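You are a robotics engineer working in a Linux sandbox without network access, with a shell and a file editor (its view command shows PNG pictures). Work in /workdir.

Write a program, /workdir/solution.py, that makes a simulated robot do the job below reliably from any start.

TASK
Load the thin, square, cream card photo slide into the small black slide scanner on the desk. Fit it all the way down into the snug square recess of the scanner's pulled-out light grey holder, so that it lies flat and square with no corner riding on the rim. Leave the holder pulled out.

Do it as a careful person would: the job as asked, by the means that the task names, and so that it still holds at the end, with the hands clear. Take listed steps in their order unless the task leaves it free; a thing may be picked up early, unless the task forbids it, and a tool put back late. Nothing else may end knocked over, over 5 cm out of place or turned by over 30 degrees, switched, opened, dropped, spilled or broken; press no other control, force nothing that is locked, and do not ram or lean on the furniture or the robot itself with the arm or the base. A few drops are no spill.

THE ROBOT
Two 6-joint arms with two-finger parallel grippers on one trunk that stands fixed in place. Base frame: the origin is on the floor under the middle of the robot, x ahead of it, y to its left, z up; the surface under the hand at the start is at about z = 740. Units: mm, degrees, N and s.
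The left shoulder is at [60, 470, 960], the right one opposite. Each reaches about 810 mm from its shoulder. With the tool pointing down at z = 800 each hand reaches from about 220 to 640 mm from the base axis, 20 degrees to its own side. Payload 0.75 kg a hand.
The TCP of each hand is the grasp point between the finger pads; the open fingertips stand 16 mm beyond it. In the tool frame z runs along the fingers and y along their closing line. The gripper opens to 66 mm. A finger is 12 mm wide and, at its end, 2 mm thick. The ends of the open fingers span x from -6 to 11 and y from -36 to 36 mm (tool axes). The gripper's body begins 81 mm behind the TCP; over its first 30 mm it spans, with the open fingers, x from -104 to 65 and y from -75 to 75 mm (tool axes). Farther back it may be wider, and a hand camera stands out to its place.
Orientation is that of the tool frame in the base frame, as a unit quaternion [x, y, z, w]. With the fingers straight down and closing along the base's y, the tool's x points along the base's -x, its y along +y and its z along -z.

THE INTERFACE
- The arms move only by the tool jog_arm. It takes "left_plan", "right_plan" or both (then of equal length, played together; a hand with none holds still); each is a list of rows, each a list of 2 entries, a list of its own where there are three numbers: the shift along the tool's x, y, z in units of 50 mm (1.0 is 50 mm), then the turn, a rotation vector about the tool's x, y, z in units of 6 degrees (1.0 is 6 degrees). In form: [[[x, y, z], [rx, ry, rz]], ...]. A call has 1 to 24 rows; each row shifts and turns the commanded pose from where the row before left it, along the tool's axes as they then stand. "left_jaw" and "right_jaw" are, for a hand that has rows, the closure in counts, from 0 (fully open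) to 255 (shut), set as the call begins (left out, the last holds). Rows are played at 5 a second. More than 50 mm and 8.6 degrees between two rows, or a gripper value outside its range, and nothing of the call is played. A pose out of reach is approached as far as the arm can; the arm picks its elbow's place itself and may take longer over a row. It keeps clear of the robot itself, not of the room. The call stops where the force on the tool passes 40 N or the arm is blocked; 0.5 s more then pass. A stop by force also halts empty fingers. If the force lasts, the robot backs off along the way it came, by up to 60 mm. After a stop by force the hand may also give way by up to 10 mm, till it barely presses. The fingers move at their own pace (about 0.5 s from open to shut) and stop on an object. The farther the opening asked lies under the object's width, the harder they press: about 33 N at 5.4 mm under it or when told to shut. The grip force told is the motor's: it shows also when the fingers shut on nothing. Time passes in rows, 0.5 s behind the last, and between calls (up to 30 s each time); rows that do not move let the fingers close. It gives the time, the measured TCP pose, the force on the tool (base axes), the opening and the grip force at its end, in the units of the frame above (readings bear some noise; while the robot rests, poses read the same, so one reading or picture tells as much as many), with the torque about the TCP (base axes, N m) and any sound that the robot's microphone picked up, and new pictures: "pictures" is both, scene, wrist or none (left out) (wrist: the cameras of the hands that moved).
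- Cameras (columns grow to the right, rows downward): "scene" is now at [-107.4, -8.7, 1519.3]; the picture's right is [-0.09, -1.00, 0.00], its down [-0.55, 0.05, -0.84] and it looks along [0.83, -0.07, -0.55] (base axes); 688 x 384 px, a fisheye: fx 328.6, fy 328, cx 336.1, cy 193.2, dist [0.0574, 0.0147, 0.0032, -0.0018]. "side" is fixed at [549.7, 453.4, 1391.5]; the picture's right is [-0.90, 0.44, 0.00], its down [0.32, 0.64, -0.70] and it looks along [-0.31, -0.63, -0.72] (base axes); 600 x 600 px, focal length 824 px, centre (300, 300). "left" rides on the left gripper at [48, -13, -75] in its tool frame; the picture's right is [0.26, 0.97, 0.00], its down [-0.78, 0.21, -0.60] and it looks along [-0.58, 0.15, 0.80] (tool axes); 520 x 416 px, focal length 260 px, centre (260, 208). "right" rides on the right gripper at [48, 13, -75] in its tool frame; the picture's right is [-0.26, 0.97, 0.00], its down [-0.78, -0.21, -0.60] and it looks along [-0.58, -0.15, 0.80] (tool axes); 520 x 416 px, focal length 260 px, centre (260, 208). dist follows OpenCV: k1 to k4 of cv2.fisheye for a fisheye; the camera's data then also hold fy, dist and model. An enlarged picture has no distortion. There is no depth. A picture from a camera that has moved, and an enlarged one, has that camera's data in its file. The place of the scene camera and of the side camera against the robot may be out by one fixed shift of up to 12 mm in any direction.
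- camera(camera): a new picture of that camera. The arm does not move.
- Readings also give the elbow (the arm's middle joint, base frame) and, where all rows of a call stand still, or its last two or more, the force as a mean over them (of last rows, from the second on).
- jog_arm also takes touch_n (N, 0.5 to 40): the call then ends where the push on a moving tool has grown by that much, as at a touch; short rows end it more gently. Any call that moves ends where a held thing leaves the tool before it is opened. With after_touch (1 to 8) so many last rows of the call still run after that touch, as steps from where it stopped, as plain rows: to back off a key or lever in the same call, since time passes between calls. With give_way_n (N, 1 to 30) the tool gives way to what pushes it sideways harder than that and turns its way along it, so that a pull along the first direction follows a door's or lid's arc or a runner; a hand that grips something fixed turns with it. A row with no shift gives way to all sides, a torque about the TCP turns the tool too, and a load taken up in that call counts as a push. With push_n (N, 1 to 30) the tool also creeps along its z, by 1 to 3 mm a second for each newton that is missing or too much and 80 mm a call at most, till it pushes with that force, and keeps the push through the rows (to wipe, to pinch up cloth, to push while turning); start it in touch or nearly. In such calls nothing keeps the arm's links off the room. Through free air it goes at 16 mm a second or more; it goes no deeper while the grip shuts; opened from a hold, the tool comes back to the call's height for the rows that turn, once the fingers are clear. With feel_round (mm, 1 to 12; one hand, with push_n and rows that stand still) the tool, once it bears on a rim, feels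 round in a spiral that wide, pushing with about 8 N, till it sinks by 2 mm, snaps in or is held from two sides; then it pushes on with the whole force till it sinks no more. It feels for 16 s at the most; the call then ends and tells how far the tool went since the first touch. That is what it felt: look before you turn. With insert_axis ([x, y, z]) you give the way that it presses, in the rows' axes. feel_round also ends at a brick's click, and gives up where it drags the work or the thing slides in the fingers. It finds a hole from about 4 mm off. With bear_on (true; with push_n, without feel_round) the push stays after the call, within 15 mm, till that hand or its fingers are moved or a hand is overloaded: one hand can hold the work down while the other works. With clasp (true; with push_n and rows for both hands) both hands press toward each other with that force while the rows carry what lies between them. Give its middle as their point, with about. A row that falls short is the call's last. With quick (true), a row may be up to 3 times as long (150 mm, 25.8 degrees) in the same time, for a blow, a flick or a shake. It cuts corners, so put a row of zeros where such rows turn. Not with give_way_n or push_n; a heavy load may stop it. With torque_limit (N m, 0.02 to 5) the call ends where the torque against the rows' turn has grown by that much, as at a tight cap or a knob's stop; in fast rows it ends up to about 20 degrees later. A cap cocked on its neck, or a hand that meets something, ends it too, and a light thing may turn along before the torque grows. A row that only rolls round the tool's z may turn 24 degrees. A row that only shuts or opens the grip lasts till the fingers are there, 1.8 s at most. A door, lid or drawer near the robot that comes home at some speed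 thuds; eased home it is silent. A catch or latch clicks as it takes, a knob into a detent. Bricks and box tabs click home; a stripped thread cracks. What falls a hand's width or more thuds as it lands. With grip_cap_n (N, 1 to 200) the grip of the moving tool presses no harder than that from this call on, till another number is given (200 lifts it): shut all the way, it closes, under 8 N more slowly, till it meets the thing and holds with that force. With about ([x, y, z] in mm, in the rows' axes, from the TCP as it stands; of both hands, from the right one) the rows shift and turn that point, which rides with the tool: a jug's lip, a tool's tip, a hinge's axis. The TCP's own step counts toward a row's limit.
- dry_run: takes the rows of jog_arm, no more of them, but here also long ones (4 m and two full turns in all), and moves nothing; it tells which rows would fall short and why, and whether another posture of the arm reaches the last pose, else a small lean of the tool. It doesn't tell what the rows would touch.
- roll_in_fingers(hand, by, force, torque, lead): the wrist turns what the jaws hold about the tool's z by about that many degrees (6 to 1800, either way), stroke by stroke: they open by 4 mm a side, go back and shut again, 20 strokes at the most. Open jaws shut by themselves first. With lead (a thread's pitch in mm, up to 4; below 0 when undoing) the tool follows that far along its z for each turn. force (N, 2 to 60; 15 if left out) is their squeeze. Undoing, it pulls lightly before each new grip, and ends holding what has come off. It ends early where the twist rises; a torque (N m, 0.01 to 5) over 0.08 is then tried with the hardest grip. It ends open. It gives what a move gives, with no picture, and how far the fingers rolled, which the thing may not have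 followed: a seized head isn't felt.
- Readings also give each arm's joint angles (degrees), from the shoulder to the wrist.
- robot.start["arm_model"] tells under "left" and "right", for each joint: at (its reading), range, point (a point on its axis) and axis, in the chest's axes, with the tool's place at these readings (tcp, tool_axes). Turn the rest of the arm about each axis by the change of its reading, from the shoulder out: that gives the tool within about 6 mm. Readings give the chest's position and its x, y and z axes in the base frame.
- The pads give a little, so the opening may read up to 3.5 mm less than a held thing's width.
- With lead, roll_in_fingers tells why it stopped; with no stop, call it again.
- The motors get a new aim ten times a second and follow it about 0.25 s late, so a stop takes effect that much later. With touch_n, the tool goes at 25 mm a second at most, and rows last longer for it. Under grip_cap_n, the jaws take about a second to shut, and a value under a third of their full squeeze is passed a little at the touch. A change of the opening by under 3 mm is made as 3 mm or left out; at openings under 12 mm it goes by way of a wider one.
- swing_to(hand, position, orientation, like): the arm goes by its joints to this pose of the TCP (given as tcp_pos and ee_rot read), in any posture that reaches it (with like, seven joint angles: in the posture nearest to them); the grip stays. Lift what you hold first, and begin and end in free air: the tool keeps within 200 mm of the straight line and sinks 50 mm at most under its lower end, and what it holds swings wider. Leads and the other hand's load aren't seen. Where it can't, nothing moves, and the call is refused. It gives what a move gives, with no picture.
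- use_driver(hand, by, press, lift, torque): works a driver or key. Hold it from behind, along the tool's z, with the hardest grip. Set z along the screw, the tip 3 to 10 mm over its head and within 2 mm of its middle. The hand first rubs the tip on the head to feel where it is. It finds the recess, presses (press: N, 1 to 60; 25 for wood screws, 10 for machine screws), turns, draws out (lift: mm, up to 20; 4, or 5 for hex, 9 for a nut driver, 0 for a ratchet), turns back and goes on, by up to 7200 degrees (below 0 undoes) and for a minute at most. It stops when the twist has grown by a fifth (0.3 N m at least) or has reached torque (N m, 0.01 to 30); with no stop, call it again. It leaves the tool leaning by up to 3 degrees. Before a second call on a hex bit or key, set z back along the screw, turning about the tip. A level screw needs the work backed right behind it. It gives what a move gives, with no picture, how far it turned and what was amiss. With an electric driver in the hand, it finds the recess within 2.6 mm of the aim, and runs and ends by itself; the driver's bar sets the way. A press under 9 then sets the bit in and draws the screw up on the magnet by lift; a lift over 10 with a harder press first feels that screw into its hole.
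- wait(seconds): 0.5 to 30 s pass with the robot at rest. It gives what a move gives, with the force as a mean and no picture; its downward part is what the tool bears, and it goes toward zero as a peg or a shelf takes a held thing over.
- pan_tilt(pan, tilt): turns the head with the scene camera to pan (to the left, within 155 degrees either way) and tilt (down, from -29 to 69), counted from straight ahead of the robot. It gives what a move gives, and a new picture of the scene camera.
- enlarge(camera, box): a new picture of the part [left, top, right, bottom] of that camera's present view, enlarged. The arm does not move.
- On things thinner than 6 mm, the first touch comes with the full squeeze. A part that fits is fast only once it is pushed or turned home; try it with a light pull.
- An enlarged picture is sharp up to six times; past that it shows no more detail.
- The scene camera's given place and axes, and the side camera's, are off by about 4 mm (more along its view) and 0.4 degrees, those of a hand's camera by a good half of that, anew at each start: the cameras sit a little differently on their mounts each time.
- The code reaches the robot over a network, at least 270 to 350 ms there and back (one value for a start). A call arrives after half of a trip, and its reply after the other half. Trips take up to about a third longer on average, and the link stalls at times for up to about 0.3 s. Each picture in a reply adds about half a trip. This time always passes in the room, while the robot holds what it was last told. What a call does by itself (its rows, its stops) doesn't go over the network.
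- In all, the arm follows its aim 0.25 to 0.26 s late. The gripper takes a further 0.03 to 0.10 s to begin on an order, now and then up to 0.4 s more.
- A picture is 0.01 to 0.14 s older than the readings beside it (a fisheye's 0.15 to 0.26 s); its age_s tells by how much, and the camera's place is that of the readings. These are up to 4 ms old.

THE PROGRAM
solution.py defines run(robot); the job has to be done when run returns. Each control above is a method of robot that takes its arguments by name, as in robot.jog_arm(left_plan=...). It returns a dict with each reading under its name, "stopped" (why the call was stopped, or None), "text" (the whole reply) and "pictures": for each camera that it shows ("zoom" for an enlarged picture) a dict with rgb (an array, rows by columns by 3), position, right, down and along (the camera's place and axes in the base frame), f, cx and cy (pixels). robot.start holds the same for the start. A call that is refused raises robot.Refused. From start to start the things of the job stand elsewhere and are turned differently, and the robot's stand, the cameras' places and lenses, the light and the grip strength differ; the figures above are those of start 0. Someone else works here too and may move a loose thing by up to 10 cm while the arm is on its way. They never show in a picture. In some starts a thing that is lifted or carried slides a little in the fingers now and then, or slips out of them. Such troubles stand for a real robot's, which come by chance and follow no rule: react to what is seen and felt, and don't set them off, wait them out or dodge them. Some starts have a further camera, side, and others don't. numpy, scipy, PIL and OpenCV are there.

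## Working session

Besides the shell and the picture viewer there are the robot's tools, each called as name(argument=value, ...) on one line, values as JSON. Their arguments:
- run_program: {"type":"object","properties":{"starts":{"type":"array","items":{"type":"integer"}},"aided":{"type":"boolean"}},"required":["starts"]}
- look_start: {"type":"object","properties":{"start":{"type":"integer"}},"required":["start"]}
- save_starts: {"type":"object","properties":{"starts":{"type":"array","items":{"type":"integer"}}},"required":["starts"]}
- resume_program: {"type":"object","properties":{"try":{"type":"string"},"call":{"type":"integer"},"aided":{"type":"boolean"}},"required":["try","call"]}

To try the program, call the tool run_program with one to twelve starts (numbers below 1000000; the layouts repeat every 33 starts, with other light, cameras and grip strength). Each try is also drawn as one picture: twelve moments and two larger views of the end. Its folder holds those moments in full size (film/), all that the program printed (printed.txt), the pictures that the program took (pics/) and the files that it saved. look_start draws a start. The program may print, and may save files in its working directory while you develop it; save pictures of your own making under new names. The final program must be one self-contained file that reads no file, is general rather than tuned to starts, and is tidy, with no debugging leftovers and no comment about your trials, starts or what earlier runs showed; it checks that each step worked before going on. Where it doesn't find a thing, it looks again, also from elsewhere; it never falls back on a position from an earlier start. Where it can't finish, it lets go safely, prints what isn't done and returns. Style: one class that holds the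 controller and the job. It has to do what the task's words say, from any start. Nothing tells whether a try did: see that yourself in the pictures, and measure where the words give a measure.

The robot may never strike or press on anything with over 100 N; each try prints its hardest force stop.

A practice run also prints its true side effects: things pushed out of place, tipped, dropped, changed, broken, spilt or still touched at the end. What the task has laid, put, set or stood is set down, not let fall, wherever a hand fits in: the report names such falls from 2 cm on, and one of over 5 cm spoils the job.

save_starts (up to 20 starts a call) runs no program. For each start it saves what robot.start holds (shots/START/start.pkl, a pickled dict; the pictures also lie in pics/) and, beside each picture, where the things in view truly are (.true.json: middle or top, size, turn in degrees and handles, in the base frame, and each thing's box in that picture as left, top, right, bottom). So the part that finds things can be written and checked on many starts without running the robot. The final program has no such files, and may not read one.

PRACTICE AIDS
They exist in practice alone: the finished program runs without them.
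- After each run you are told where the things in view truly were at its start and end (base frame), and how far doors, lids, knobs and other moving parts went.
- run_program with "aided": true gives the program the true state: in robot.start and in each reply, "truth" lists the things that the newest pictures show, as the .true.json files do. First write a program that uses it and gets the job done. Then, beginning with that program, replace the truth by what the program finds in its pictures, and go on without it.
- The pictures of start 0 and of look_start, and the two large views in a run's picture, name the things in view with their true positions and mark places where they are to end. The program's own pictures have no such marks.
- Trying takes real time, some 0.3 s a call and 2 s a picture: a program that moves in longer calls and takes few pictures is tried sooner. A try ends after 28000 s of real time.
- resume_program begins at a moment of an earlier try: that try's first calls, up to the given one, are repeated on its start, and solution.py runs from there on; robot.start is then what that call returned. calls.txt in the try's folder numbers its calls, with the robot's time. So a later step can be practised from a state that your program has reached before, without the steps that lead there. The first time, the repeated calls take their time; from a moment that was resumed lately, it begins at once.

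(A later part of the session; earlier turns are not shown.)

View /workdir/pics/m0.png

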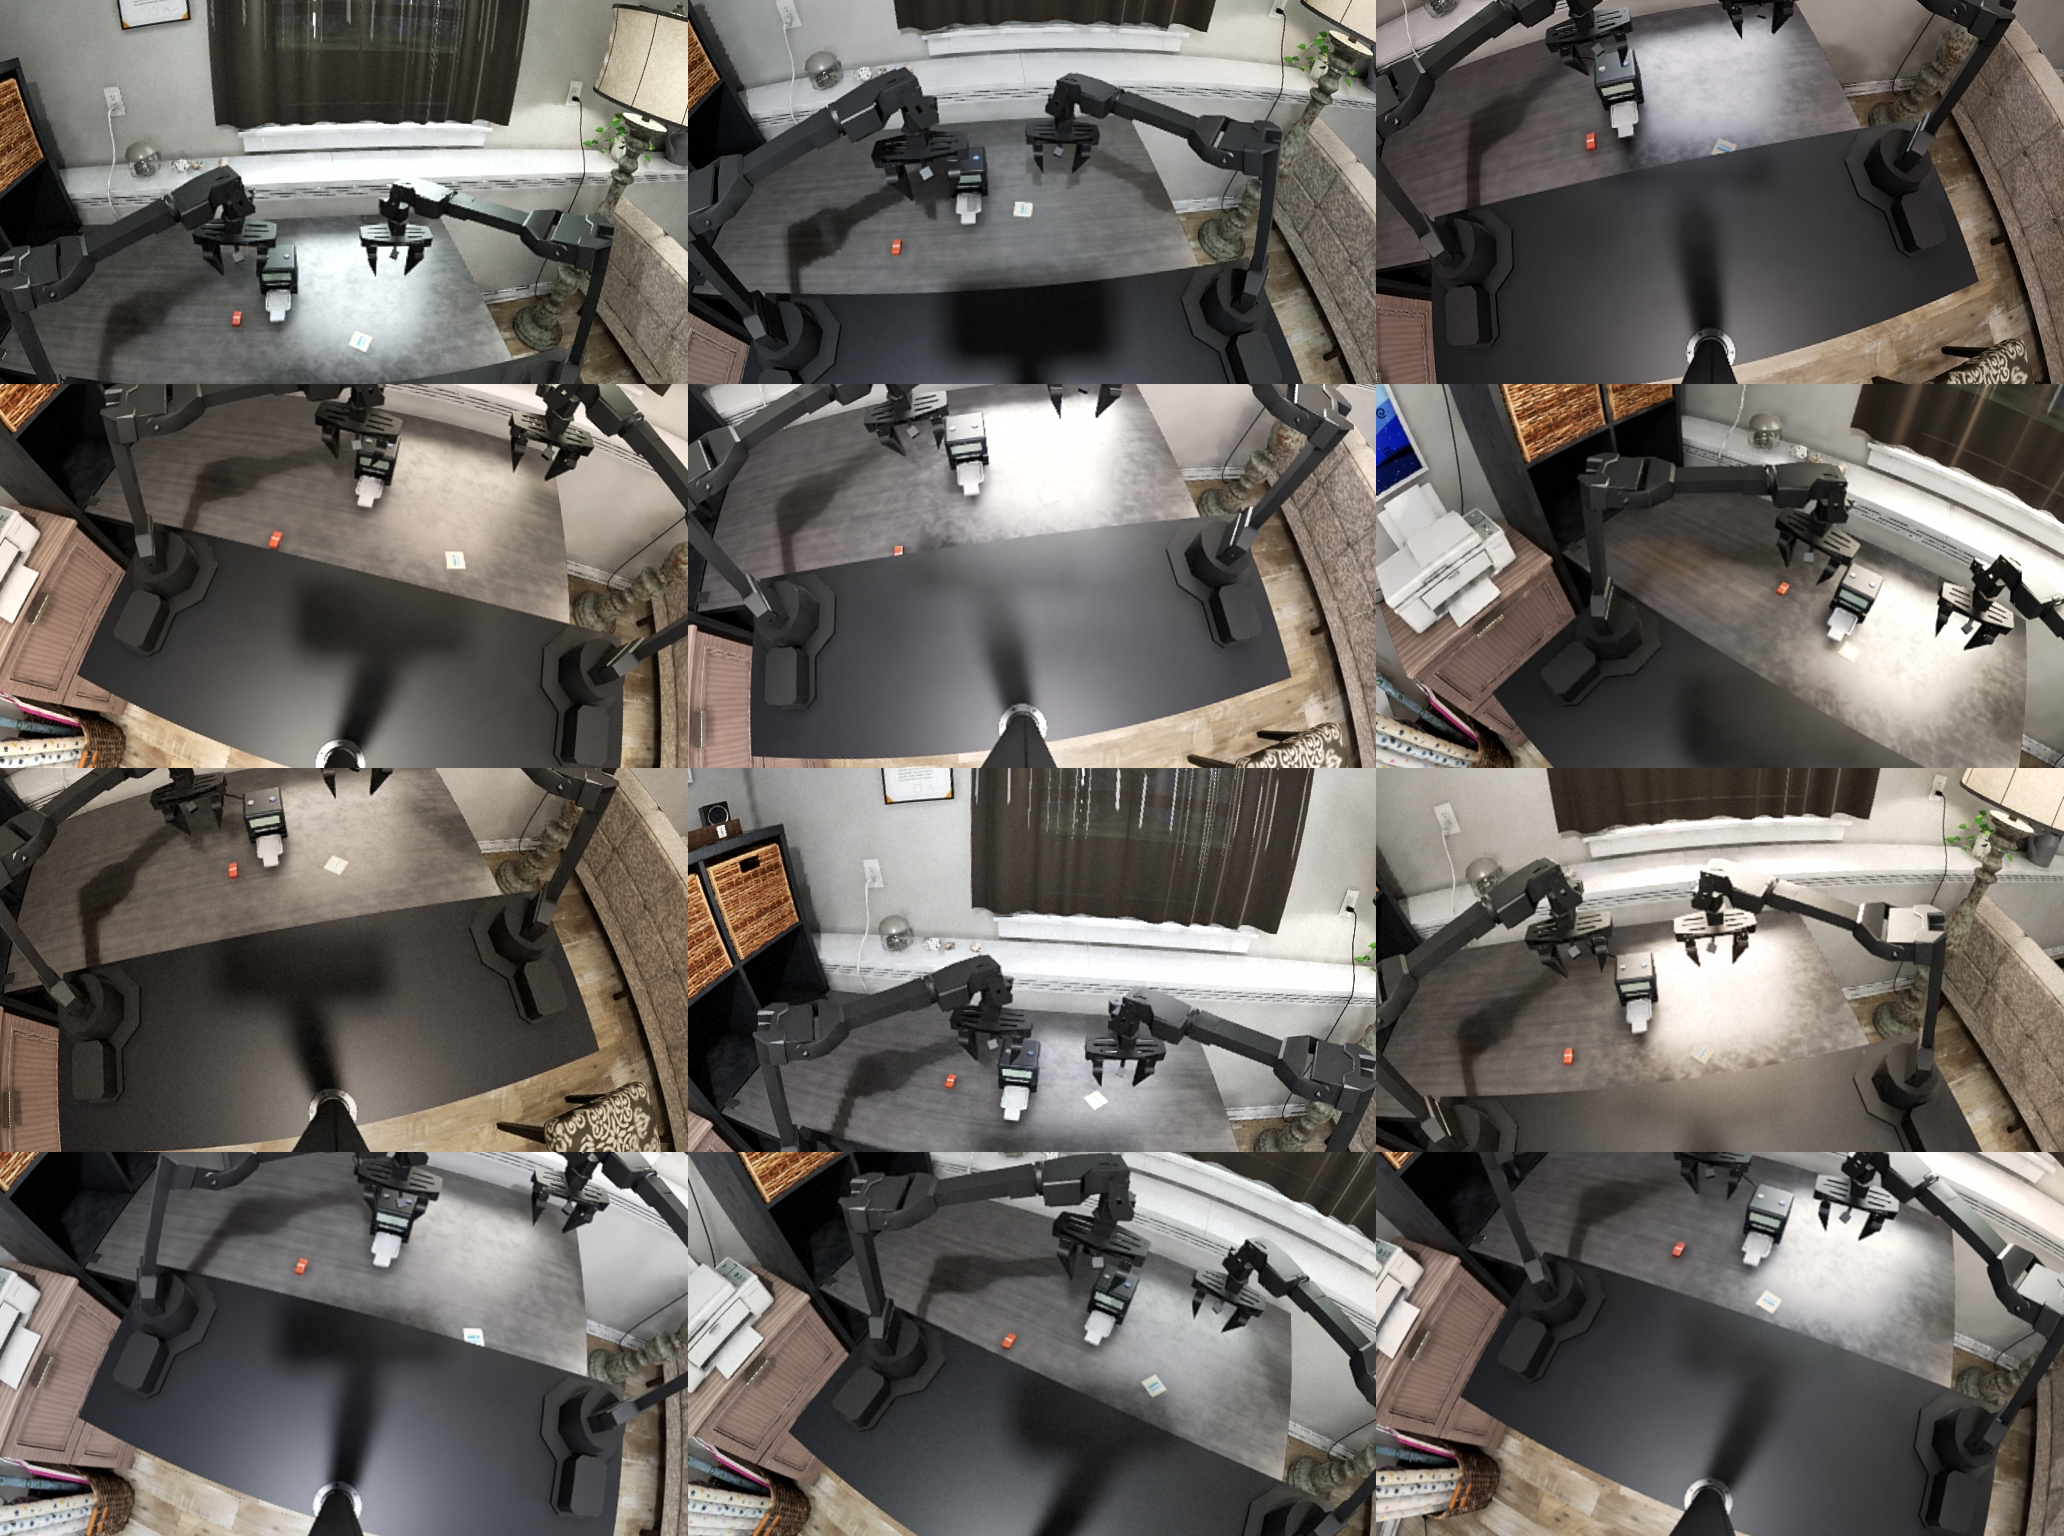

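```bash
cd /workdir; cat > solution.py <<'E'
import numpy as np, pickle
from scipy.spatial.transform import Rotation as Rot

def show(tag, r):
    print('---', tag); print(r['text'])

def run(robot):
    s = robot.start
    print(s['truth'] if 'truth' in s else None)
    r = robot.enlarge(camera='side', box=[120, 440, 280, 600]); show('zoom side', r)
    print({k: v for k, v in r['pictures']['zoom'].items() if k != 'rgb'}, r['pictures']['zoom']['rgb'].shape)
    r = robot.enlarge(camera='scene', box=[245, 265, 310, 330]); show('zoom scene', r)
    print({k: v for k, v in r['pictures']['zoom'].items() if k != 'rgb'}, r['pictures']['zoom']['rgb'].shape)
    r = robot.swing_to(hand='left', position=[330, 380, 1050], orientation=[0, 1, 0, 0]); show('left away', r)
    r = robot.swing_to(hand='right', position=[440, 100, 900], orientation=[0, 1, 0, 0]); show('right over', r)
    r = robot.jog_arm(right_plan=[[[0, 0, 0.5], [0, 0, 0]]] * 3 + [[[0,0,0],[0,0,0]]]*3, pictures='both'); show('down', r)
    print(list(r['pictures']), r.keys())
    r = robot.enlarge(camera='right', box=[160, 60, 360, 260]); show('zoom right', r)
    print({k: v for k, v in r['pictures']['zoom'].items() if k != 'rgb'}, r['pictures']['zoom']['rgb'].shape)
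    r = robot.camera(camera='side'); show('side', r)
    r = robot.jog_arm(right_plan=[[[0, 0, -0.5], [0, 0, 0]]] * 3 + [[[0,0,0],[0,0,0]]]*3); show('up', r)
    r = robot.swing_to(hand='right', position=[343, -118, 850], orientation=[0, 1, 0, 0]); show('right over slide', r)
    r = robot.jog_arm(right_plan=[[[0, 0, 0.5], [0, 0, 0]]] * 2 + [[[0,0,0],[0,0,0]]]*3, pictures='wrist'); show('down', r)
    r = robot.enlarge(camera='right', box=[160, 40, 360, 240]); show('zoom right', r)
    r = robot.enlarge(camera='side', box=[130, 140, 330, 340]); show('zoom side', r)
    r = robot.jog_arm(right_plan=[[[0,0,0],[0,0,0]]]*4, right_jaw=60, pictures='wrist'); show('jaw60', r)
    r = robot.jog_arm(right_plan=[[[0,0,0],[0,0,0]]]*4, right_jaw=255, pictures='wrist'); show('jaw255', r)
E
```

```text
(no output)
```

run_program(starts=[0], aided=true)

```text
start 0: the program crashed; ended at 3 s after 4 calls; force stops 0; side effects: none; picture: runs/004_start0/film.png
truly, at the start (base frame, mm): beach slide middle [343.0, -118.0, 741.0], turned 150.0 degrees; slide scanner holder well top [480.0, 100.0, 762.0], turned -90.0 degrees; slide scanner power button middle [570.0, 130.0, 851.0], slid to -0.0 (shut 0.0, open 3.0); slide scanner scan button middle [570.0, 70.0, 851.0], slid to -0.0 (shut 0.0, open 3.0); slide scanner holder middle [462.0, 100.0, 764.0], slid to 85.0 (shut 0.0, open 85.0); wireless memory key middle [430.0, 218.0, 747.0], turned -90.0 degrees; slide scanner middle [575.0, 100.0, 795.0], turned -90.0 degrees
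truly, at the end (base frame, mm): beach slide middle [343.0, -118.0, 741.0], turned 150.0 degrees; slide scanner holder well top [480.0, 100.0, 762.0], turned -90.0 degrees; slide scanner scan button middle [570.0, 70.0, 851.0], slid to -0.0 (shut 0.0, open 3.0); wireless memory key middle [430.0, 218.0, 747.0], turned -90.0 degrees; slide scanner holder middle [462.0, 100.0, 764.0], slid to 85.0 (shut 0.0, open 85.0); slide scanner power button middle [570.0, 130.0, 851.0], slid to -0.0 (shut 0.0, open 3.0); slide scanner middle [575.0, 100.0, 795.0], turned -90.0 degrees
truly, parts that move: slide scanner power button slides from 0 (shut) to 3 (open) mm: -0 at the start, -0 to -0 on the way, -0 at the end; slide scanner scan button slides from 0 (shut) to 3 (open) mm: -0 at the start, -0 to -0 on the way, -0 at the end; slide scanner holder slides from 0 (shut) to 85 (open) mm: 85 at the start, 85 to 85 on the way, 85 at the end
n': [0.0, 3.0]}, {'name': 'slide scanner holder', 'centre': [462.0, 100.0, 764.0], 'handles': [[417.0, 100.0, 766.0]], 'moves': 'slides', 'axis': [-1.0, 0.0, 0.0], 'now': 85.0, 'shut_open': [0.0, 85.0]}, {'name': 'wireless memory key', 'centre': [430.0, 218.0, 747.0], 'size': [24.0, 46.0, 14.0], 'yaw': -90.0, 'tilt': 0, 'foot_top_z': [740.0, 754.0]}, {'name': 'slide scanner', 'centre': [575.0, 100.0, 795.0], 'size': [110.0, 110.0, 110.0], 'yaw': -90.0, 'tilt': 0, 'foot_top_z': [740.0, 850.0]}]
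--- zoom side
3.75 times; it has an f, cx and cy of its own
{'position': array([ 549.7,  453.4, 1391.5]), 'right': array([-0.8971,  0.4419,  0.    ]), 'down': array([ 0.3161,  0.6418, -0.6987]), 'along': array([-0.3088, -0.6268, -0.7154]), 'f': 3090.9, 'cx': 675.0, 'cy': -525.0, 'age_s': 0.104} (600, 600, 3)
--- zoom scene
7.81 times; it has an f, cx and cy of its own
{'position': array([-107.4,   -8.7, 1519.3]), 'right': array([-0.0871, -0.9962,  0.    ]), 'down': array([-0.5469,  0.0478, -0.8358]), 'along': array([ 0.8327, -0.0728, -0.549 ]), 'f': 2566.5, 'cx': 828.9, 'cy': -515.6, 'age_s': 0.214} (688, 688, 3)
--- left away
clock: 2.6
left_tcp_pos: [332.5, 377.3, 1042.7]
left_ee_rot: [-0.001, 1.0, 0.004, -0.015]
left_ft_force: [12.1, -5.1, 4.7]
left_moment: [-0.02, 0.22, 0.03]
left_grip_width: 66.0
left_gripper_force: 0.1
left_joint angles: [18.8, -12.1, 0.0, 106.6, 0.1, 87.3, 18.8]
left_elbow: [55.0, 472.3, 1266.1]
right_tcp_pos: [380.0, -174.7, 978.3]
right_ee_rot: [0.0, 1.0, -0.005, -0.003]
right_ft_force: [2.3, 2.1, 1.7]
right_moment: [-0.18, 0.25, -0.01]
right_grip_width: 66.0
right_gripper_force: 0.1
right_joint angles: [42.8, 16.6, 0.0, 83.5, -0.1, 80.7, 42.7]
right_elbow: [165.0, -373.0, 1231.1]
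chest position: [0.1, 0.1, 960.0]
chest axes: [[1.0, 0.0001, 0.0], [-0.0001, 1.0, 0.0], [0.0, 0.0, 1.0]]
head pan, tilt: [-5.0, 33.3]
Traceback (most recent call last):
  File "solution.py", line 15, in run
    r = robot.swing_to(hand='right', position=[440, 100, 900], orientation=[0, 1, 0, 0]); show('right over', r)
Refused: it found no way there; nothing moved
```

View /workdir/runs/004_start0/pics/001_zoom.png

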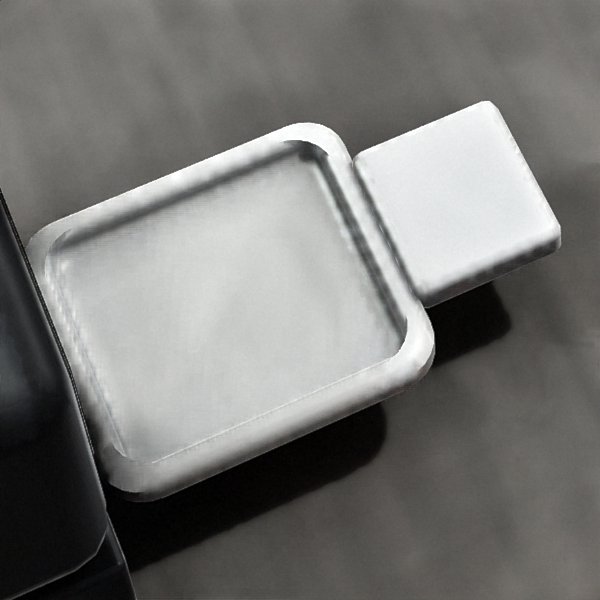

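View /workdir/runs/004_start0/pics/002_zoom.png

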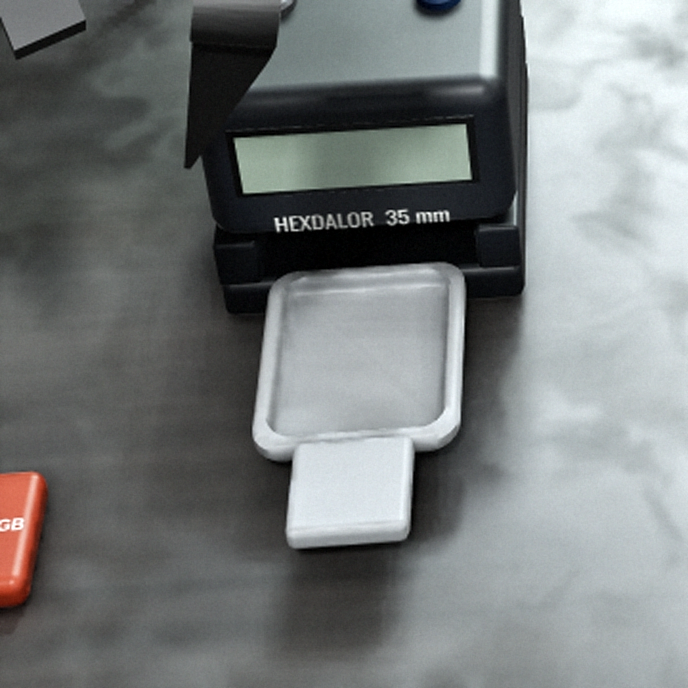

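```bash
cd /workdir; cat > solution.py <<'E'
import numpy as np, pickle
from scipy.spatial.transform import Rotation as Rot

def show(tag, r, h=None):
    print('---', tag, r['clock'] if 'clock' in r else '', r['stopped'])
    if h: print('   ', *[f"{k[len(h)+1:]}={r[k]}" for k in r if k.startswith(h+'_')])
Z=[[0,0,0],[0,0,0]]
def run(robot):
    r = robot.swing_to(hand='left', position=[440, 100, 900], orientation=[0, 1, 0, 0]); show('left over', r, 'left')
    r = robot.jog_arm(left_plan=[[[0, 0, 0.4], [0, 0, 0]]] * 3 + [Z]*3, pictures='both'); show('down', r, 'left')
    print(list(r['pictures']), r.keys()); print(r['text'])
    r = robot.enlarge(camera='left', box=[160, 60, 360, 260])
    r = robot.camera(camera='side')
    r = robot.jog_arm(left_plan=[[[0, 0, -0.5], [0, 0, 0]]] * 4 + [Z]*3); show('up', r, 'left')
    r = robot.swing_to(hand='left', position=[330, 380, 1050], orientation=[0, 1, 0, 0]); show('left away', r, 'left')
    r = robot.swing_to(hand='right', position=[343, -118, 850], orientation=[0, 1, 0, 0]); show('right over slide', r, 'right')
    r = robot.jog_arm(right_plan=[[[0, 0, 0.5], [0, 0, 0]]] * 2 + [Z]*3, pictures='wrist'); show('down', r, 'right')
    r = robot.enlarge(camera='right', box=[160, 40, 360, 240])
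    r = robot.enlarge(camera='side', box=[130, 140, 330, 340])
    r = robot.jog_arm(right_plan=[Z]*4, right_jaw=60, pictures='wrist'); show('jaw60', r, 'right')
    r = robot.jog_arm(right_plan=[Z]*4, right_jaw=255, pictures='wrist'); show('jaw255', r, 'right')
    r = robot.enlarge(camera='right', box=[210, 120, 310, 220])
    r = robot.enlarge(camera='side', box=[130, 140, 330, 340])
E
```

```text
(no output)
```

run_program(starts=[0], aided=true)

```text
start 0: the program ran to its end; ended at 19 s after 14 calls; force stops 0; side effects: none; picture: runs/005_start0/film.png
truly, at the start (base frame, mm): beach slide middle [343.0, -118.0, 741.0], turned 150.0 degrees; slide scanner holder well top [480.0, 100.0, 762.0], turned -90.0 degrees; slide scanner power button middle [570.0, 130.0, 851.0], slid to -0.0 (shut 0.0, open 3.0); slide scanner scan button middle [570.0, 70.0, 851.0], slid to -0.0 (shut 0.0, open 3.0); slide scanner holder middle [462.0, 100.0, 764.0], slid to 85.0 (shut 0.0, open 85.0); wireless memory key middle [430.0, 218.0, 747.0], turned -90.0 degrees; slide scanner middle [575.0, 100.0, 795.0], turned -90.0 degrees
truly, at the end (base frame, mm): beach slide middle [343.0, -118.0, 741.0], turned 150.0 degrees; slide scanner holder well top [480.0, 100.0, 762.0], turned -90.0 degrees; slide scanner holder middle [462.0, 100.0, 764.0], slid to 85.0 (shut 0.0, open 85.0); slide scanner scan button middle [570.0, 70.0, 851.0], slid to -0.0 (shut 0.0, open 3.0); slide scanner middle [575.0, 100.0, 795.0], turned -90.0 degrees; slide scanner power button middle [570.0, 130.0, 851.0], slid to -0.0 (shut 0.0, open 3.0); wireless memory key middle [430.0, 218.0, 747.0], turned -90.0 degrees
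truly, parts that move: slide scanner power button slides from 0 (shut) to 3 (open) mm: -0 at the start, -0 to -0 on the way, -0 at the end; slide scanner scan button slides from 0 (shut) to 3 (open) mm: -0 at the start, -0 to -0 on the way, -0 at the end; slide scanner holder slides from 0 (shut) to 85 (open) mm: 85 at the start, 85 to 85 on the way, 85 at the end
left_ee_rot: [-0.002, 1.0, 0.003, -0.003]
left_ft_force: [0.3, -1.4, 5.4]
left_mean force: [1.47, -1.97, 5.4]
left_moment: [0.18, 0.22, 0.04]
left_grip_width: 66.0
left_gripper_force: 0.1
left_joint angles: [44.3, 43.1, 0.0, 66.6, 0.0, 70.9, 44.5]
left_elbow: [237.8, 296.0, 1138.2]
right_tcp_pos: [380.1, -174.8, 978.2]
right_ee_rot: [0.0, 1.0, -0.005, -0.003]
right_ft_force: [2.0, 2.0, 1.8]
right_mean force: [2.42, 2.06, 1.82]
right_moment: [-0.13, 0.22, -0.02]
right_grip_width: 66.0
right_gripper_force: 0.1
right_joint angles: [42.8, 16.6, 0.0, 83.5, -0.1, 80.7, 42.7]
right_elbow: [165.0, -373.0, 1231.1]
left joints allow a turn about the tool's z of: [220.0, -130.0]
chest position: [0.1, 0.1, 960.0]
chest axes: [[1.0, 0.0, 0.0], [0.0, 1.0, 0.0], [0.0, 0.0, 1.0]]
head pan, tilt: [-5.0, 33.3]
--- up 7.0 None
    tcp_pos=[435.9, 102.7, 909.9] ee_rot=[-0.002, 1.0, 0.021, -0.022] ft_force=[1.7, -3.0, -8.2] mean force=[2.33, -2.1, -7.6] moment=[-0.24, -0.21, 0.03] grip_width=66.0 gripper_force=0.1 joint angles=[44.3, 40.6, 0.0, 57.0, 0.0, 85.9, 44.5] elbow=[232.0, 302.1, 1148.9]
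--- left away 9.1 None
    tcp_pos=[332.7, 378.3, 1042.5] ee_rot=[-0.002, 1.0, 0.005, -0.014] ft_force=[11.9, -5.3, 4.7] moment=[-0.01, 0.16, 0.05] grip_width=66.0 gripper_force=0.1 joint angles=[18.6, -12.2, 0.0, 106.7, 0.0, 87.3, 18.8] elbow=[55.1, 471.9, 1266.0]
--- right over slide 10.5 None
    tcp_pos=[344.5, -119.0, 850.1] ee_rot=[-0.002, 1.0, -0.001, -0.003] ft_force=[3.5, 4.1, 6.7] moment=[-0.33, 0.17, 0.06] grip_width=66.0 gripper_force=0.2 joint angles=[50.9, 27.6, 0.0, 92.1, 0.2, 60.6, 50.6] elbow=[181.0, -321.0, 1198.2]
--- down 12.3 None
    tcp_pos=[343.4, -118.2, 799.1] ee_rot=[0.0, 1.0, -0.003, -0.004] ft_force=[3.1, 3.4, 5.6] mean force=[3.78, 3.4, 5.34] moment=[-0.29, 0.31, -0.01] grip_width=66.0 gripper_force=0.0 joint angles=[51.1, 33.0, 0.0, 93.9, 0.2, 53.6, 50.9] elbow=[193.8, -303.9, 1179.0]
--- jaw60 15.4 None
    tcp_pos=[342.5, -119.1, 797.1] ee_rot=[0.0, 1.0, -0.003, -0.003] ft_force=[4.7, 4.6, 4.9] mean force=[4.46, 4.61, 4.53] moment=[-0.26, 0.33, -0.06] grip_width=50.1 gripper_force=0.1 joint angles=[51.1, 33.1, 0.0, 94.2, 0.1, 53.2, 51.0] elbow=[193.8, -303.9, 1179.0]
--- jaw255 17.5 None
    tcp_pos=[341.9, -118.8, 796.7] ee_rot=[0.0, 1.0, -0.003, -0.004] ft_force=[-0.6, -0.2, 1.8] mean force=[1.8, 2.48, 3.5] moment=[0.18, -0.21, -0.02] grip_width=0.0 gripper_force=25.4 joint angles=[51.2, 33.1, 0.0, 94.3, 0.2, 53.0, 51.0] elbow=[194.1, -302.9, 1178.9]
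```

```bash
cd /workdir; ls runs/005_start0/pics | grep png; head -30 runs/005_start0/printed.txt; cat runs/005_start0/calls.txt
cat > mont.py <<'E'
import sys
from PIL import Image, ImageDraw
out=sys.argv[1]; cols=int(sys.argv[2]); fs=sys.argv[3:]
ims=[Image.open(f).convert('RGB') for f in fs]
w=max(i.width for i in ims); h=max(i.height for i in ims)
W=Image.new('RGB',(w*cols,h*((len(ims)+cols-1)//cols)))
for k,(i,f) in enumerate(zip(ims,fs)):
    W.paste(i,((k%cols)*w,(k//cols)*h)); ImageDraw.Draw(W).text(((k%cols)*w+3,(k//cols)*h+3),'/'.join(f.split('/')[-3:]),fill=(255,255,0))
W.save(out)
E
cd runs/005_start0/pics; python3 /workdir/mont.py /workdir/pics/a.png 3 $(ls *.png | grep -v '^000' | grep -v scene)
```

```text
000_left.png
000_right.png
000_scene.png
000_side.png
002_left.png
002_scene.png
003_zoom.png
004_side.png
009_right.png
010_zoom.png
011_zoom.png
012_right.png
014_right.png
015_zoom.png
016_zoom.png
--- left over 1.5 None
    tcp_pos=[435.6, 102.3, 894.1] ee_rot=[-0.002, 1.0, 0.009, -0.009] ft_force=[-15.3, 13.9, -0.3] moment=[0.19, 0.22, 0.03] grip_width=66.0 gripper_force=0.1 joint angles=[44.4, 39.5, 0.0, 62.1, 0.0, 79.9, 44.6] elbow=[229.0, 304.3, 1154.1]
--- down 3.5 None
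    tcp_pos=[438.1, 100.2, 837.3] ee_rot=[-0.002, 1.0, 0.003, -0.003] ft_force=[0.3, -1.4, 5.4] mean force=[1.47, -1.97, 5.4] moment=[0.18, 0.22, 0.04] grip_width=66.0 gripper_force=0.1 joint angles=[44.3, 43.1, 0.0, 66.6, 0.0, 70.9, 44.5] elbow=[237.8, 296.0, 1138.2]
['scene', 'left'] dict_keys(['stopped', 'text', 'clock', 'left_tcp_pos', 'left_ee_rot', 'left_ft_force', 'left_mean force', 'left_moment', 'left_grip_width', 'left_gripper_force', 'left_joint angles', 'left_elbow', 'right_tcp_pos', 'right_ee_rot', 'right_ft_force', 'right_mean force', 'right_moment', 'right_grip_width', 'right_gripper_force', 'right_joint angles', 'right_elbow', "left joints allow a turn about the tool's z of", 'chest position', 'chest axes', 'head pan, tilt', 'truth', 'pictures'])
clock: 3.5
left_tcp_pos: [438.1, 100.2, 837.3]
left_ee_rot: [-0.002, 1.0, 0.003, -0.003]
left_ft_force: [0.3, -1.4, 5.4]
left_mean force: [1.47, -1.97, 5.4]
left_moment: [0.18, 0.22, 0.04]
left_grip_width: 66.0
left_gripper_force: 0.1
left_joint angles: [44.3, 43.1, 0.0, 66.6, 0.0, 70.9, 44.5]
left_elbow: [237.8, 296.0, 1138.2]
right_tcp_pos: [380.1, -174.8, 978.2]
right_ee_rot: [0.0, 1.0, -0.005, -0.003]
right_ft_force: [2.0, 2.0, 1.8]
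right_mean force: [2.42, 2.06, 1.82]
right_moment: [-0.13, 0.22, -0.02]
right_grip_width: 66.0
right_gripper_force: 0.1
right_joint angles: [42.8, 16.6, 0.0, 83.5, -0.1, 80.7, 42.7]
right_elbow: [165.0, -373.0, 1231.1]
left joints allow a turn about the tool's z of: [220.0, -130.0]
chest position: [0.1, 0.1, 960.0]
chest axes: [[1.0, 0.0, 0.0], [0.0, 1.0, 0.0], [0.0, 0.0, 1.0]]
head pan, tilt: [-5.0, 33.3]
--- up 7.0 None
    tcp_pos=[435.9, 102.7, 909.9] ee_rot=[-0.002, 1.0, 0.021, -0.022] ft_force=[1.7, -3.0, -8.2] mean force=[2.33, -2.1, -7.6] moment=[-0.24, -0.21, 0.03] grip_width=66.0 gripper_force=0.1 joint angles=[44.3, 40.6, 0.0, 57.0, 0.0, 85.9, 44.5] elbow=[232.0, 302.1, 1148.9]
1 1.5 s swing_to
2 3.5 s jog_arm
3 4.2 s enlarge
4 4.7 s camera
5 7.0 s jog_arm
6 9.1 s swing_to
7 10.5 s swing_to
8 12.3 s jog_arm
9 12.8 s enlarge
10 13.3 s enlarge
11 15.4 s jog_arm
12 17.5 s jog_arm
13 18.0 s enlarge
14 18.5 s enlarge
```

View /workdir/pics/a.png

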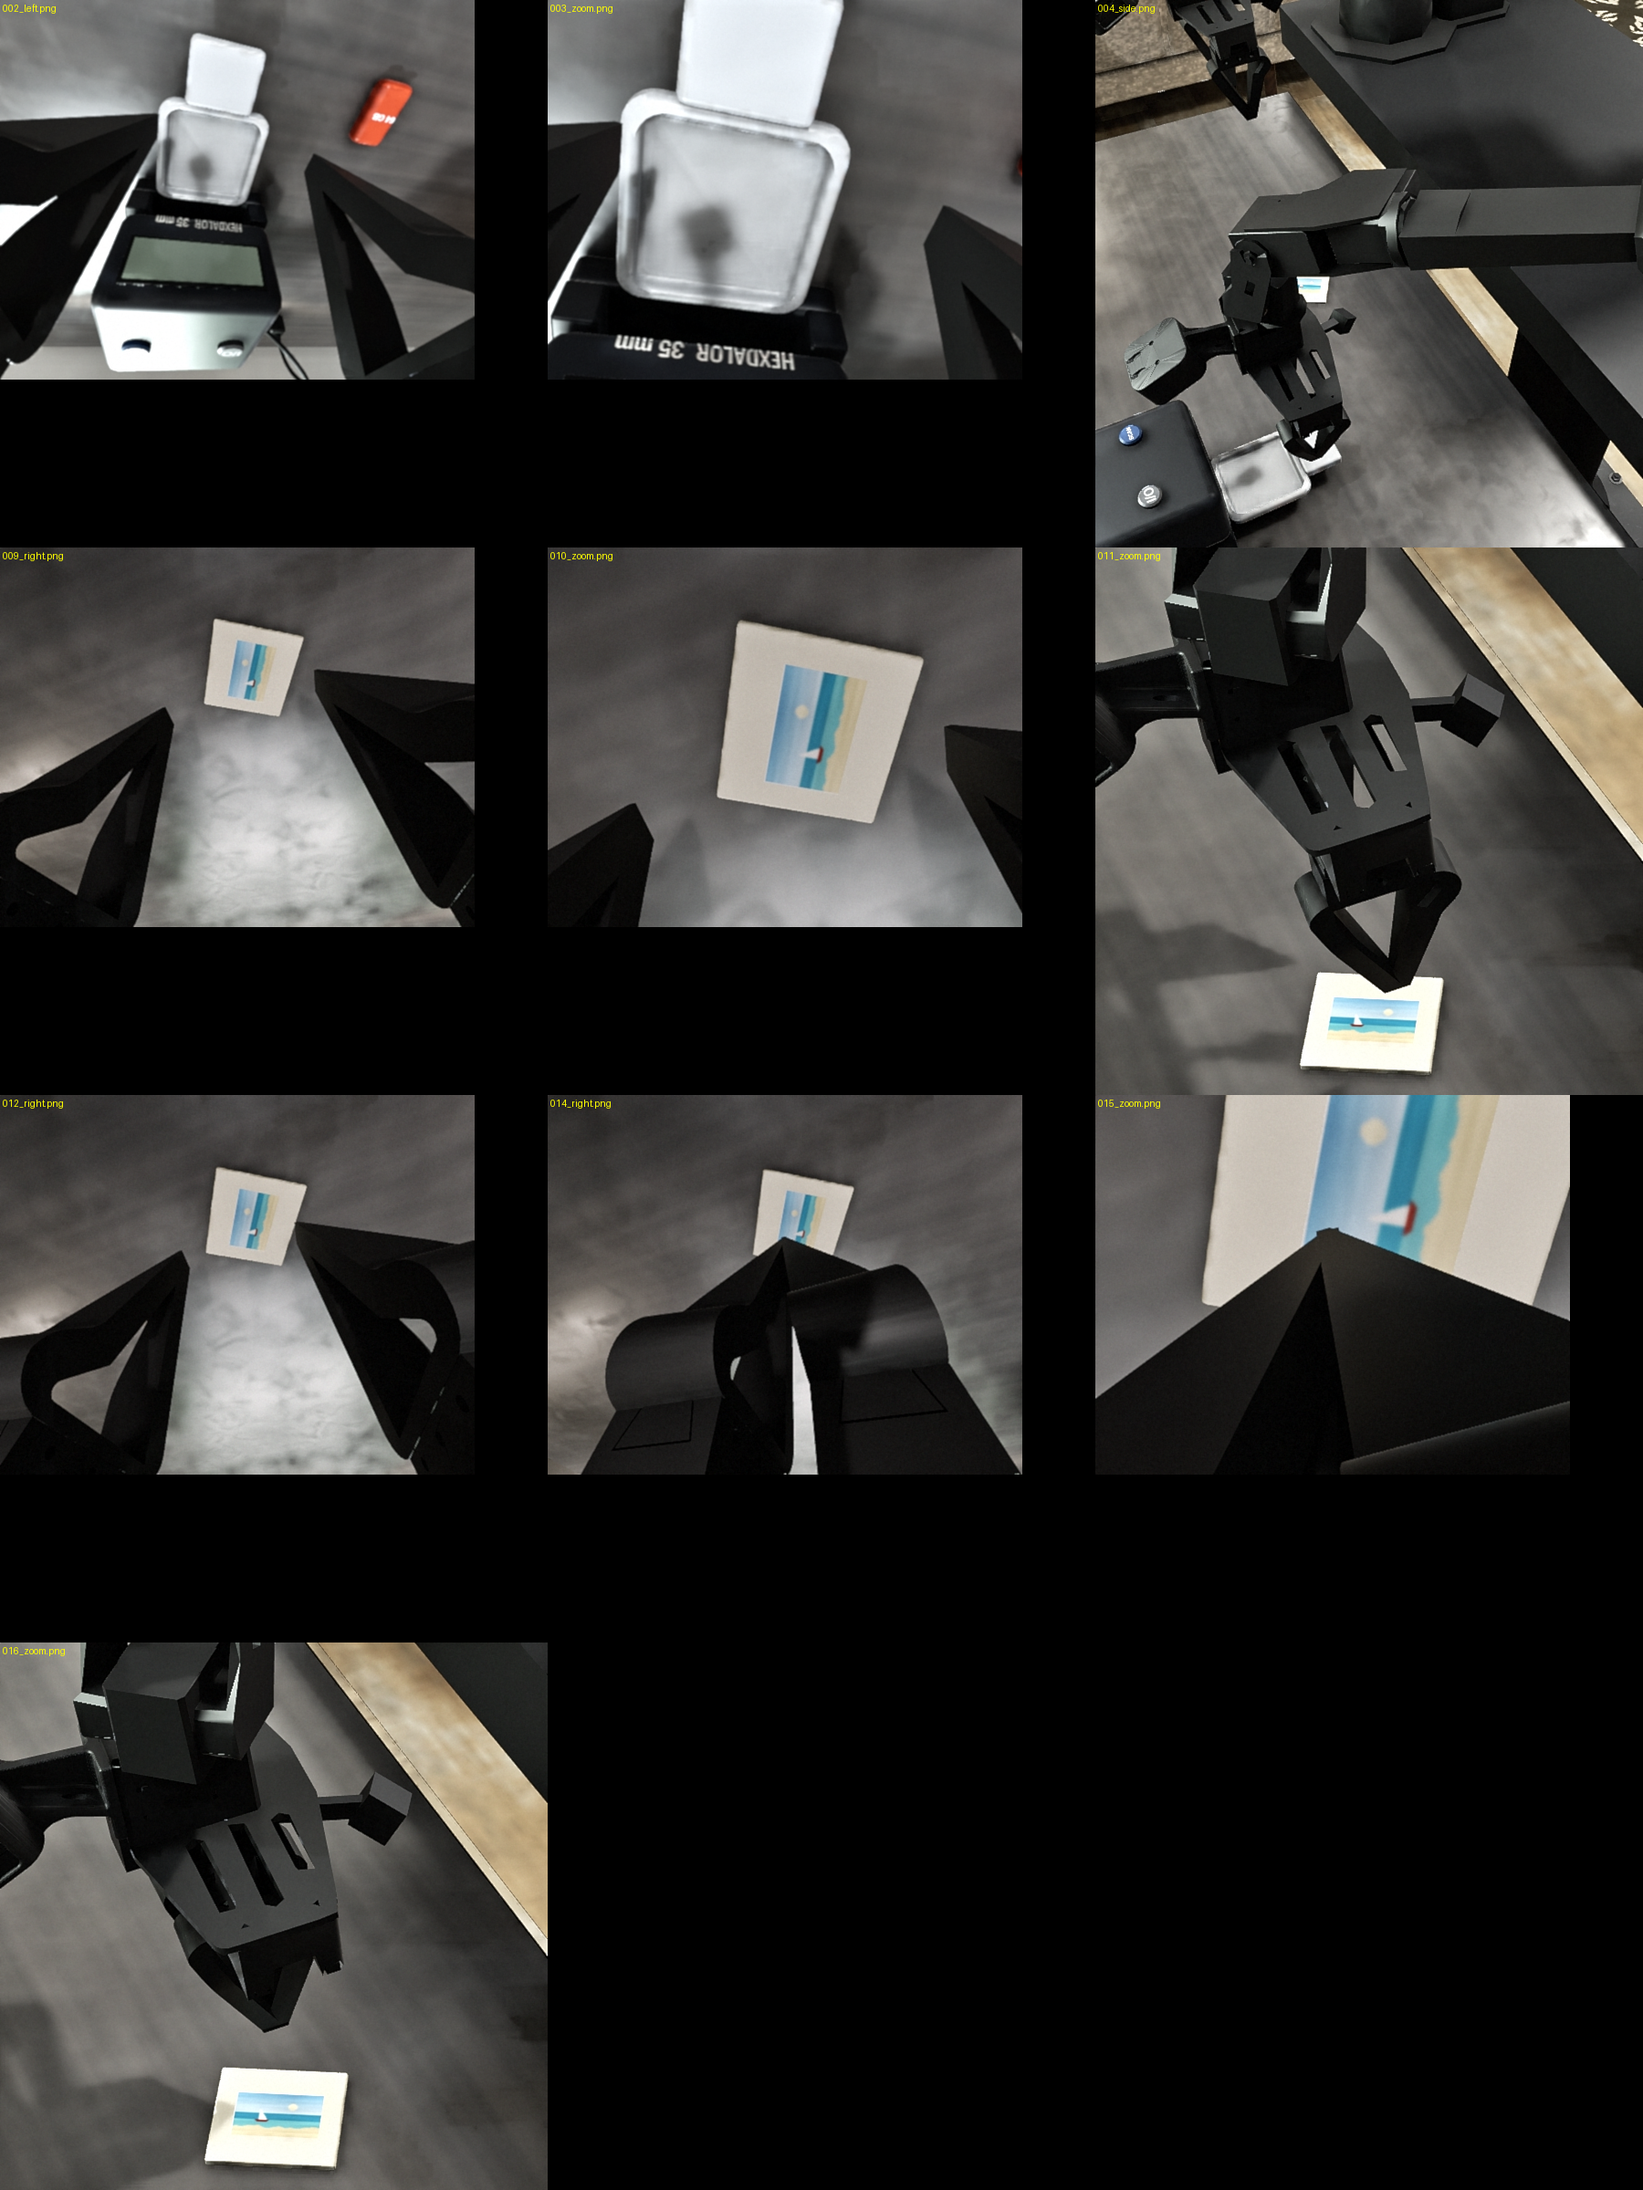

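```bash
cd /workdir; python3 - <<'E'
import json
from PIL import Image, ImageDraw
S=96
W=Image.new('RGB',(S*14,S*9))
for s in range(40):
    for j,c in enumerate(['scene','right','side']):
        try: th=json.load(open(f'shots/{s}/pics/000_{c}.true.json'))['things']
        except: continue
        t=[t for t in th if t['name']=='beach slide']
        if not t or 'box' not in t[0]: continue
        b=t[0]['box']; cx=(b[0]+b[2])/2; cy=(b[1]+b[3])/2; r=max(b[2]-b[0],b[3]-b[1])*0.8
        im=Image.open(f'shots/{s}/pics/000_{c}.png').crop((int(cx-r),int(cy-r),int(cx+r),int(cy+r))).resize((S,S),Image.BICUBIC)
        ImageDraw.Draw(im).text((2,2),f'{s}',fill=(255,0,0))
        W.paste(im,((s%14)*S,((s//14)*3+j)*S))
W.save('pics/a.png')
E
```

```text
(no output)
```

View /workdir/pics/a.png

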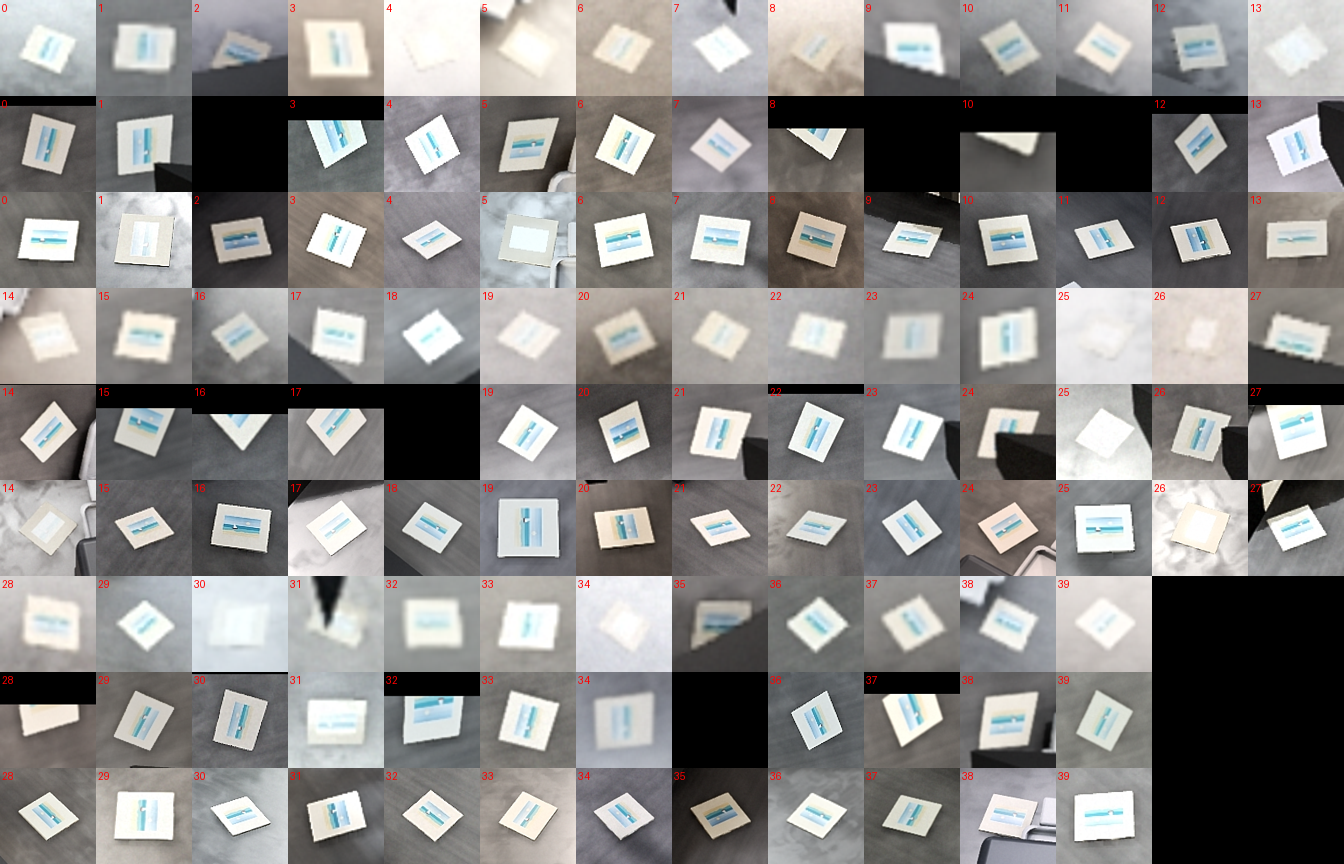

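```bash
cd /workdir; cat > solution.py <<'E'
import numpy as np, pickle
from scipy.spatial.transform import Rotation as Rot
Z=[[0,0,0],[0,0,0]]
DOWN=Rot.from_quat([0,1,0,0]).as_matrix()
def run(robot):
    log=[]
    def rec(tag,r,cmd):
        log.append(dict(tag=tag,cmd=cmd,r=r))
    h='right'
    p=np.array([343.,-118,830]); R=DOWN.copy()
    r = robot.swing_to(hand=h, position=p.tolist(), orientation=[0, 1, 0, 0]); rec('swing',r,(p.copy(),R.copy()))
    def mv(d,w=(0,0,0),n=2,z=2,pic=False):
        nonlocal p,R
        d=np.array(d,float); w=np.array(w,float)
        rows=[]
        for i in range(n):
            rows.append([(R.T@d/n/50).tolist(),(R.T@w/n/6).tolist()])
            p=p+d/n; R=Rot.from_rotvec(np.radians(w/n)).as_matrix()@R
        r=robot.jog_arm(right_plan=rows+[Z]*z); rec(f'mv {d} {w}',r,(p.copy(),R.copy()))
        if pic:
            r=robot.enlarge(camera=h,box=[150,20,370,196]); rec('pic',r,None)
    mv([0,0,0],pic=True); mv([0,0,0])
    for i in range(8): mv([0,0,6],pic=i==7)
    mv([0,0,0]); r=robot.wait(seconds=3); rec('wait',r,(p.copy(),R.copy()))
    for i in range(10): mv([0,0,-6],pic=i==9)
    for i in range(5): mv([4,0,0],pic=i==4)
    for i in range(8): mv([-4,0,0],pic=i==7)
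    for i in range(5): mv([0,4,0],pic=i==4)
    for i in range(8): mv([0,-4,0],pic=i==7)
    for i in range(4): mv([0,0,0],[0,0,2],pic=i==3)
    for i in range(6): mv([0,0,0],[0,0,-2],pic=i==5)
    for i in range(4): mv([0,0,0],[2,0,0],pic=i==3)
    for i in range(6): mv([0,0,0],[-2,0,0],pic=i==5)
    for i in range(4): mv([0,0,0],[0,2,0],pic=i==3)
    for i in range(6): mv([0,0,0],[0,-2,0],pic=i==5)
    pickle.dump(dict(start=robot.start,log=log),open('log.pkl','wb'))
E
```

```text
(no output)
```

run_program(starts=[0])

```text
start 0: the program ran to its end; ended at 138 s after 92 calls; force stops 0; side effects: none; picture: runs/006_start0/film.png
truly, at the start (base frame, mm): beach slide middle [343.0, -118.0, 741.0], turned 150.0 degrees; slide scanner holder well top [480.0, 100.0, 762.0], turned -90.0 degrees; slide scanner power button middle [570.0, 130.0, 851.0], slid to -0.0 (shut 0.0, open 3.0); slide scanner scan button middle [570.0, 70.0, 851.0], slid to -0.0 (shut 0.0, open 3.0); slide scanner holder middle [462.0, 100.0, 764.0], slid to 85.0 (shut 0.0, open 85.0); wireless memory key middle [430.0, 218.0, 747.0], turned -90.0 degrees; slide scanner middle [575.0, 100.0, 795.0], turned -90.0 degrees
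truly, at the end (base frame, mm): beach slide middle [343.0, -118.0, 741.0], turned 150.0 degrees; slide scanner holder well top [480.0, 100.0, 762.0], turned -90.0 degrees; slide scanner holder middle [462.0, 100.0, 764.0], slid to 85.0 (shut 0.0, open 85.0); slide scanner power button middle [570.0, 130.0, 851.0], slid to -0.0 (shut 0.0, open 3.0); slide scanner scan button middle [570.0, 70.0, 851.0], slid to -0.0 (shut 0.0, open 3.0); wireless memory key middle [430.0, 218.0, 747.0], turned -90.0 degrees; slide scanner middle [575.0, 100.0, 795.0], turned -90.0 degrees
truly, parts that move: slide scanner power button slides from 0 (shut) to 3 (open) mm: -0 at the start, -0 to -0 on the way, -0 at the end; slide scanner scan button slides from 0 (shut) to 3 (open) mm: -0 at the start, -0 to -0 on the way, -0 at the end; slide scanner holder slides from 0 (shut) to 85 (open) mm: 85 at the start, 85 to 85 on the way, 85 at the end
```

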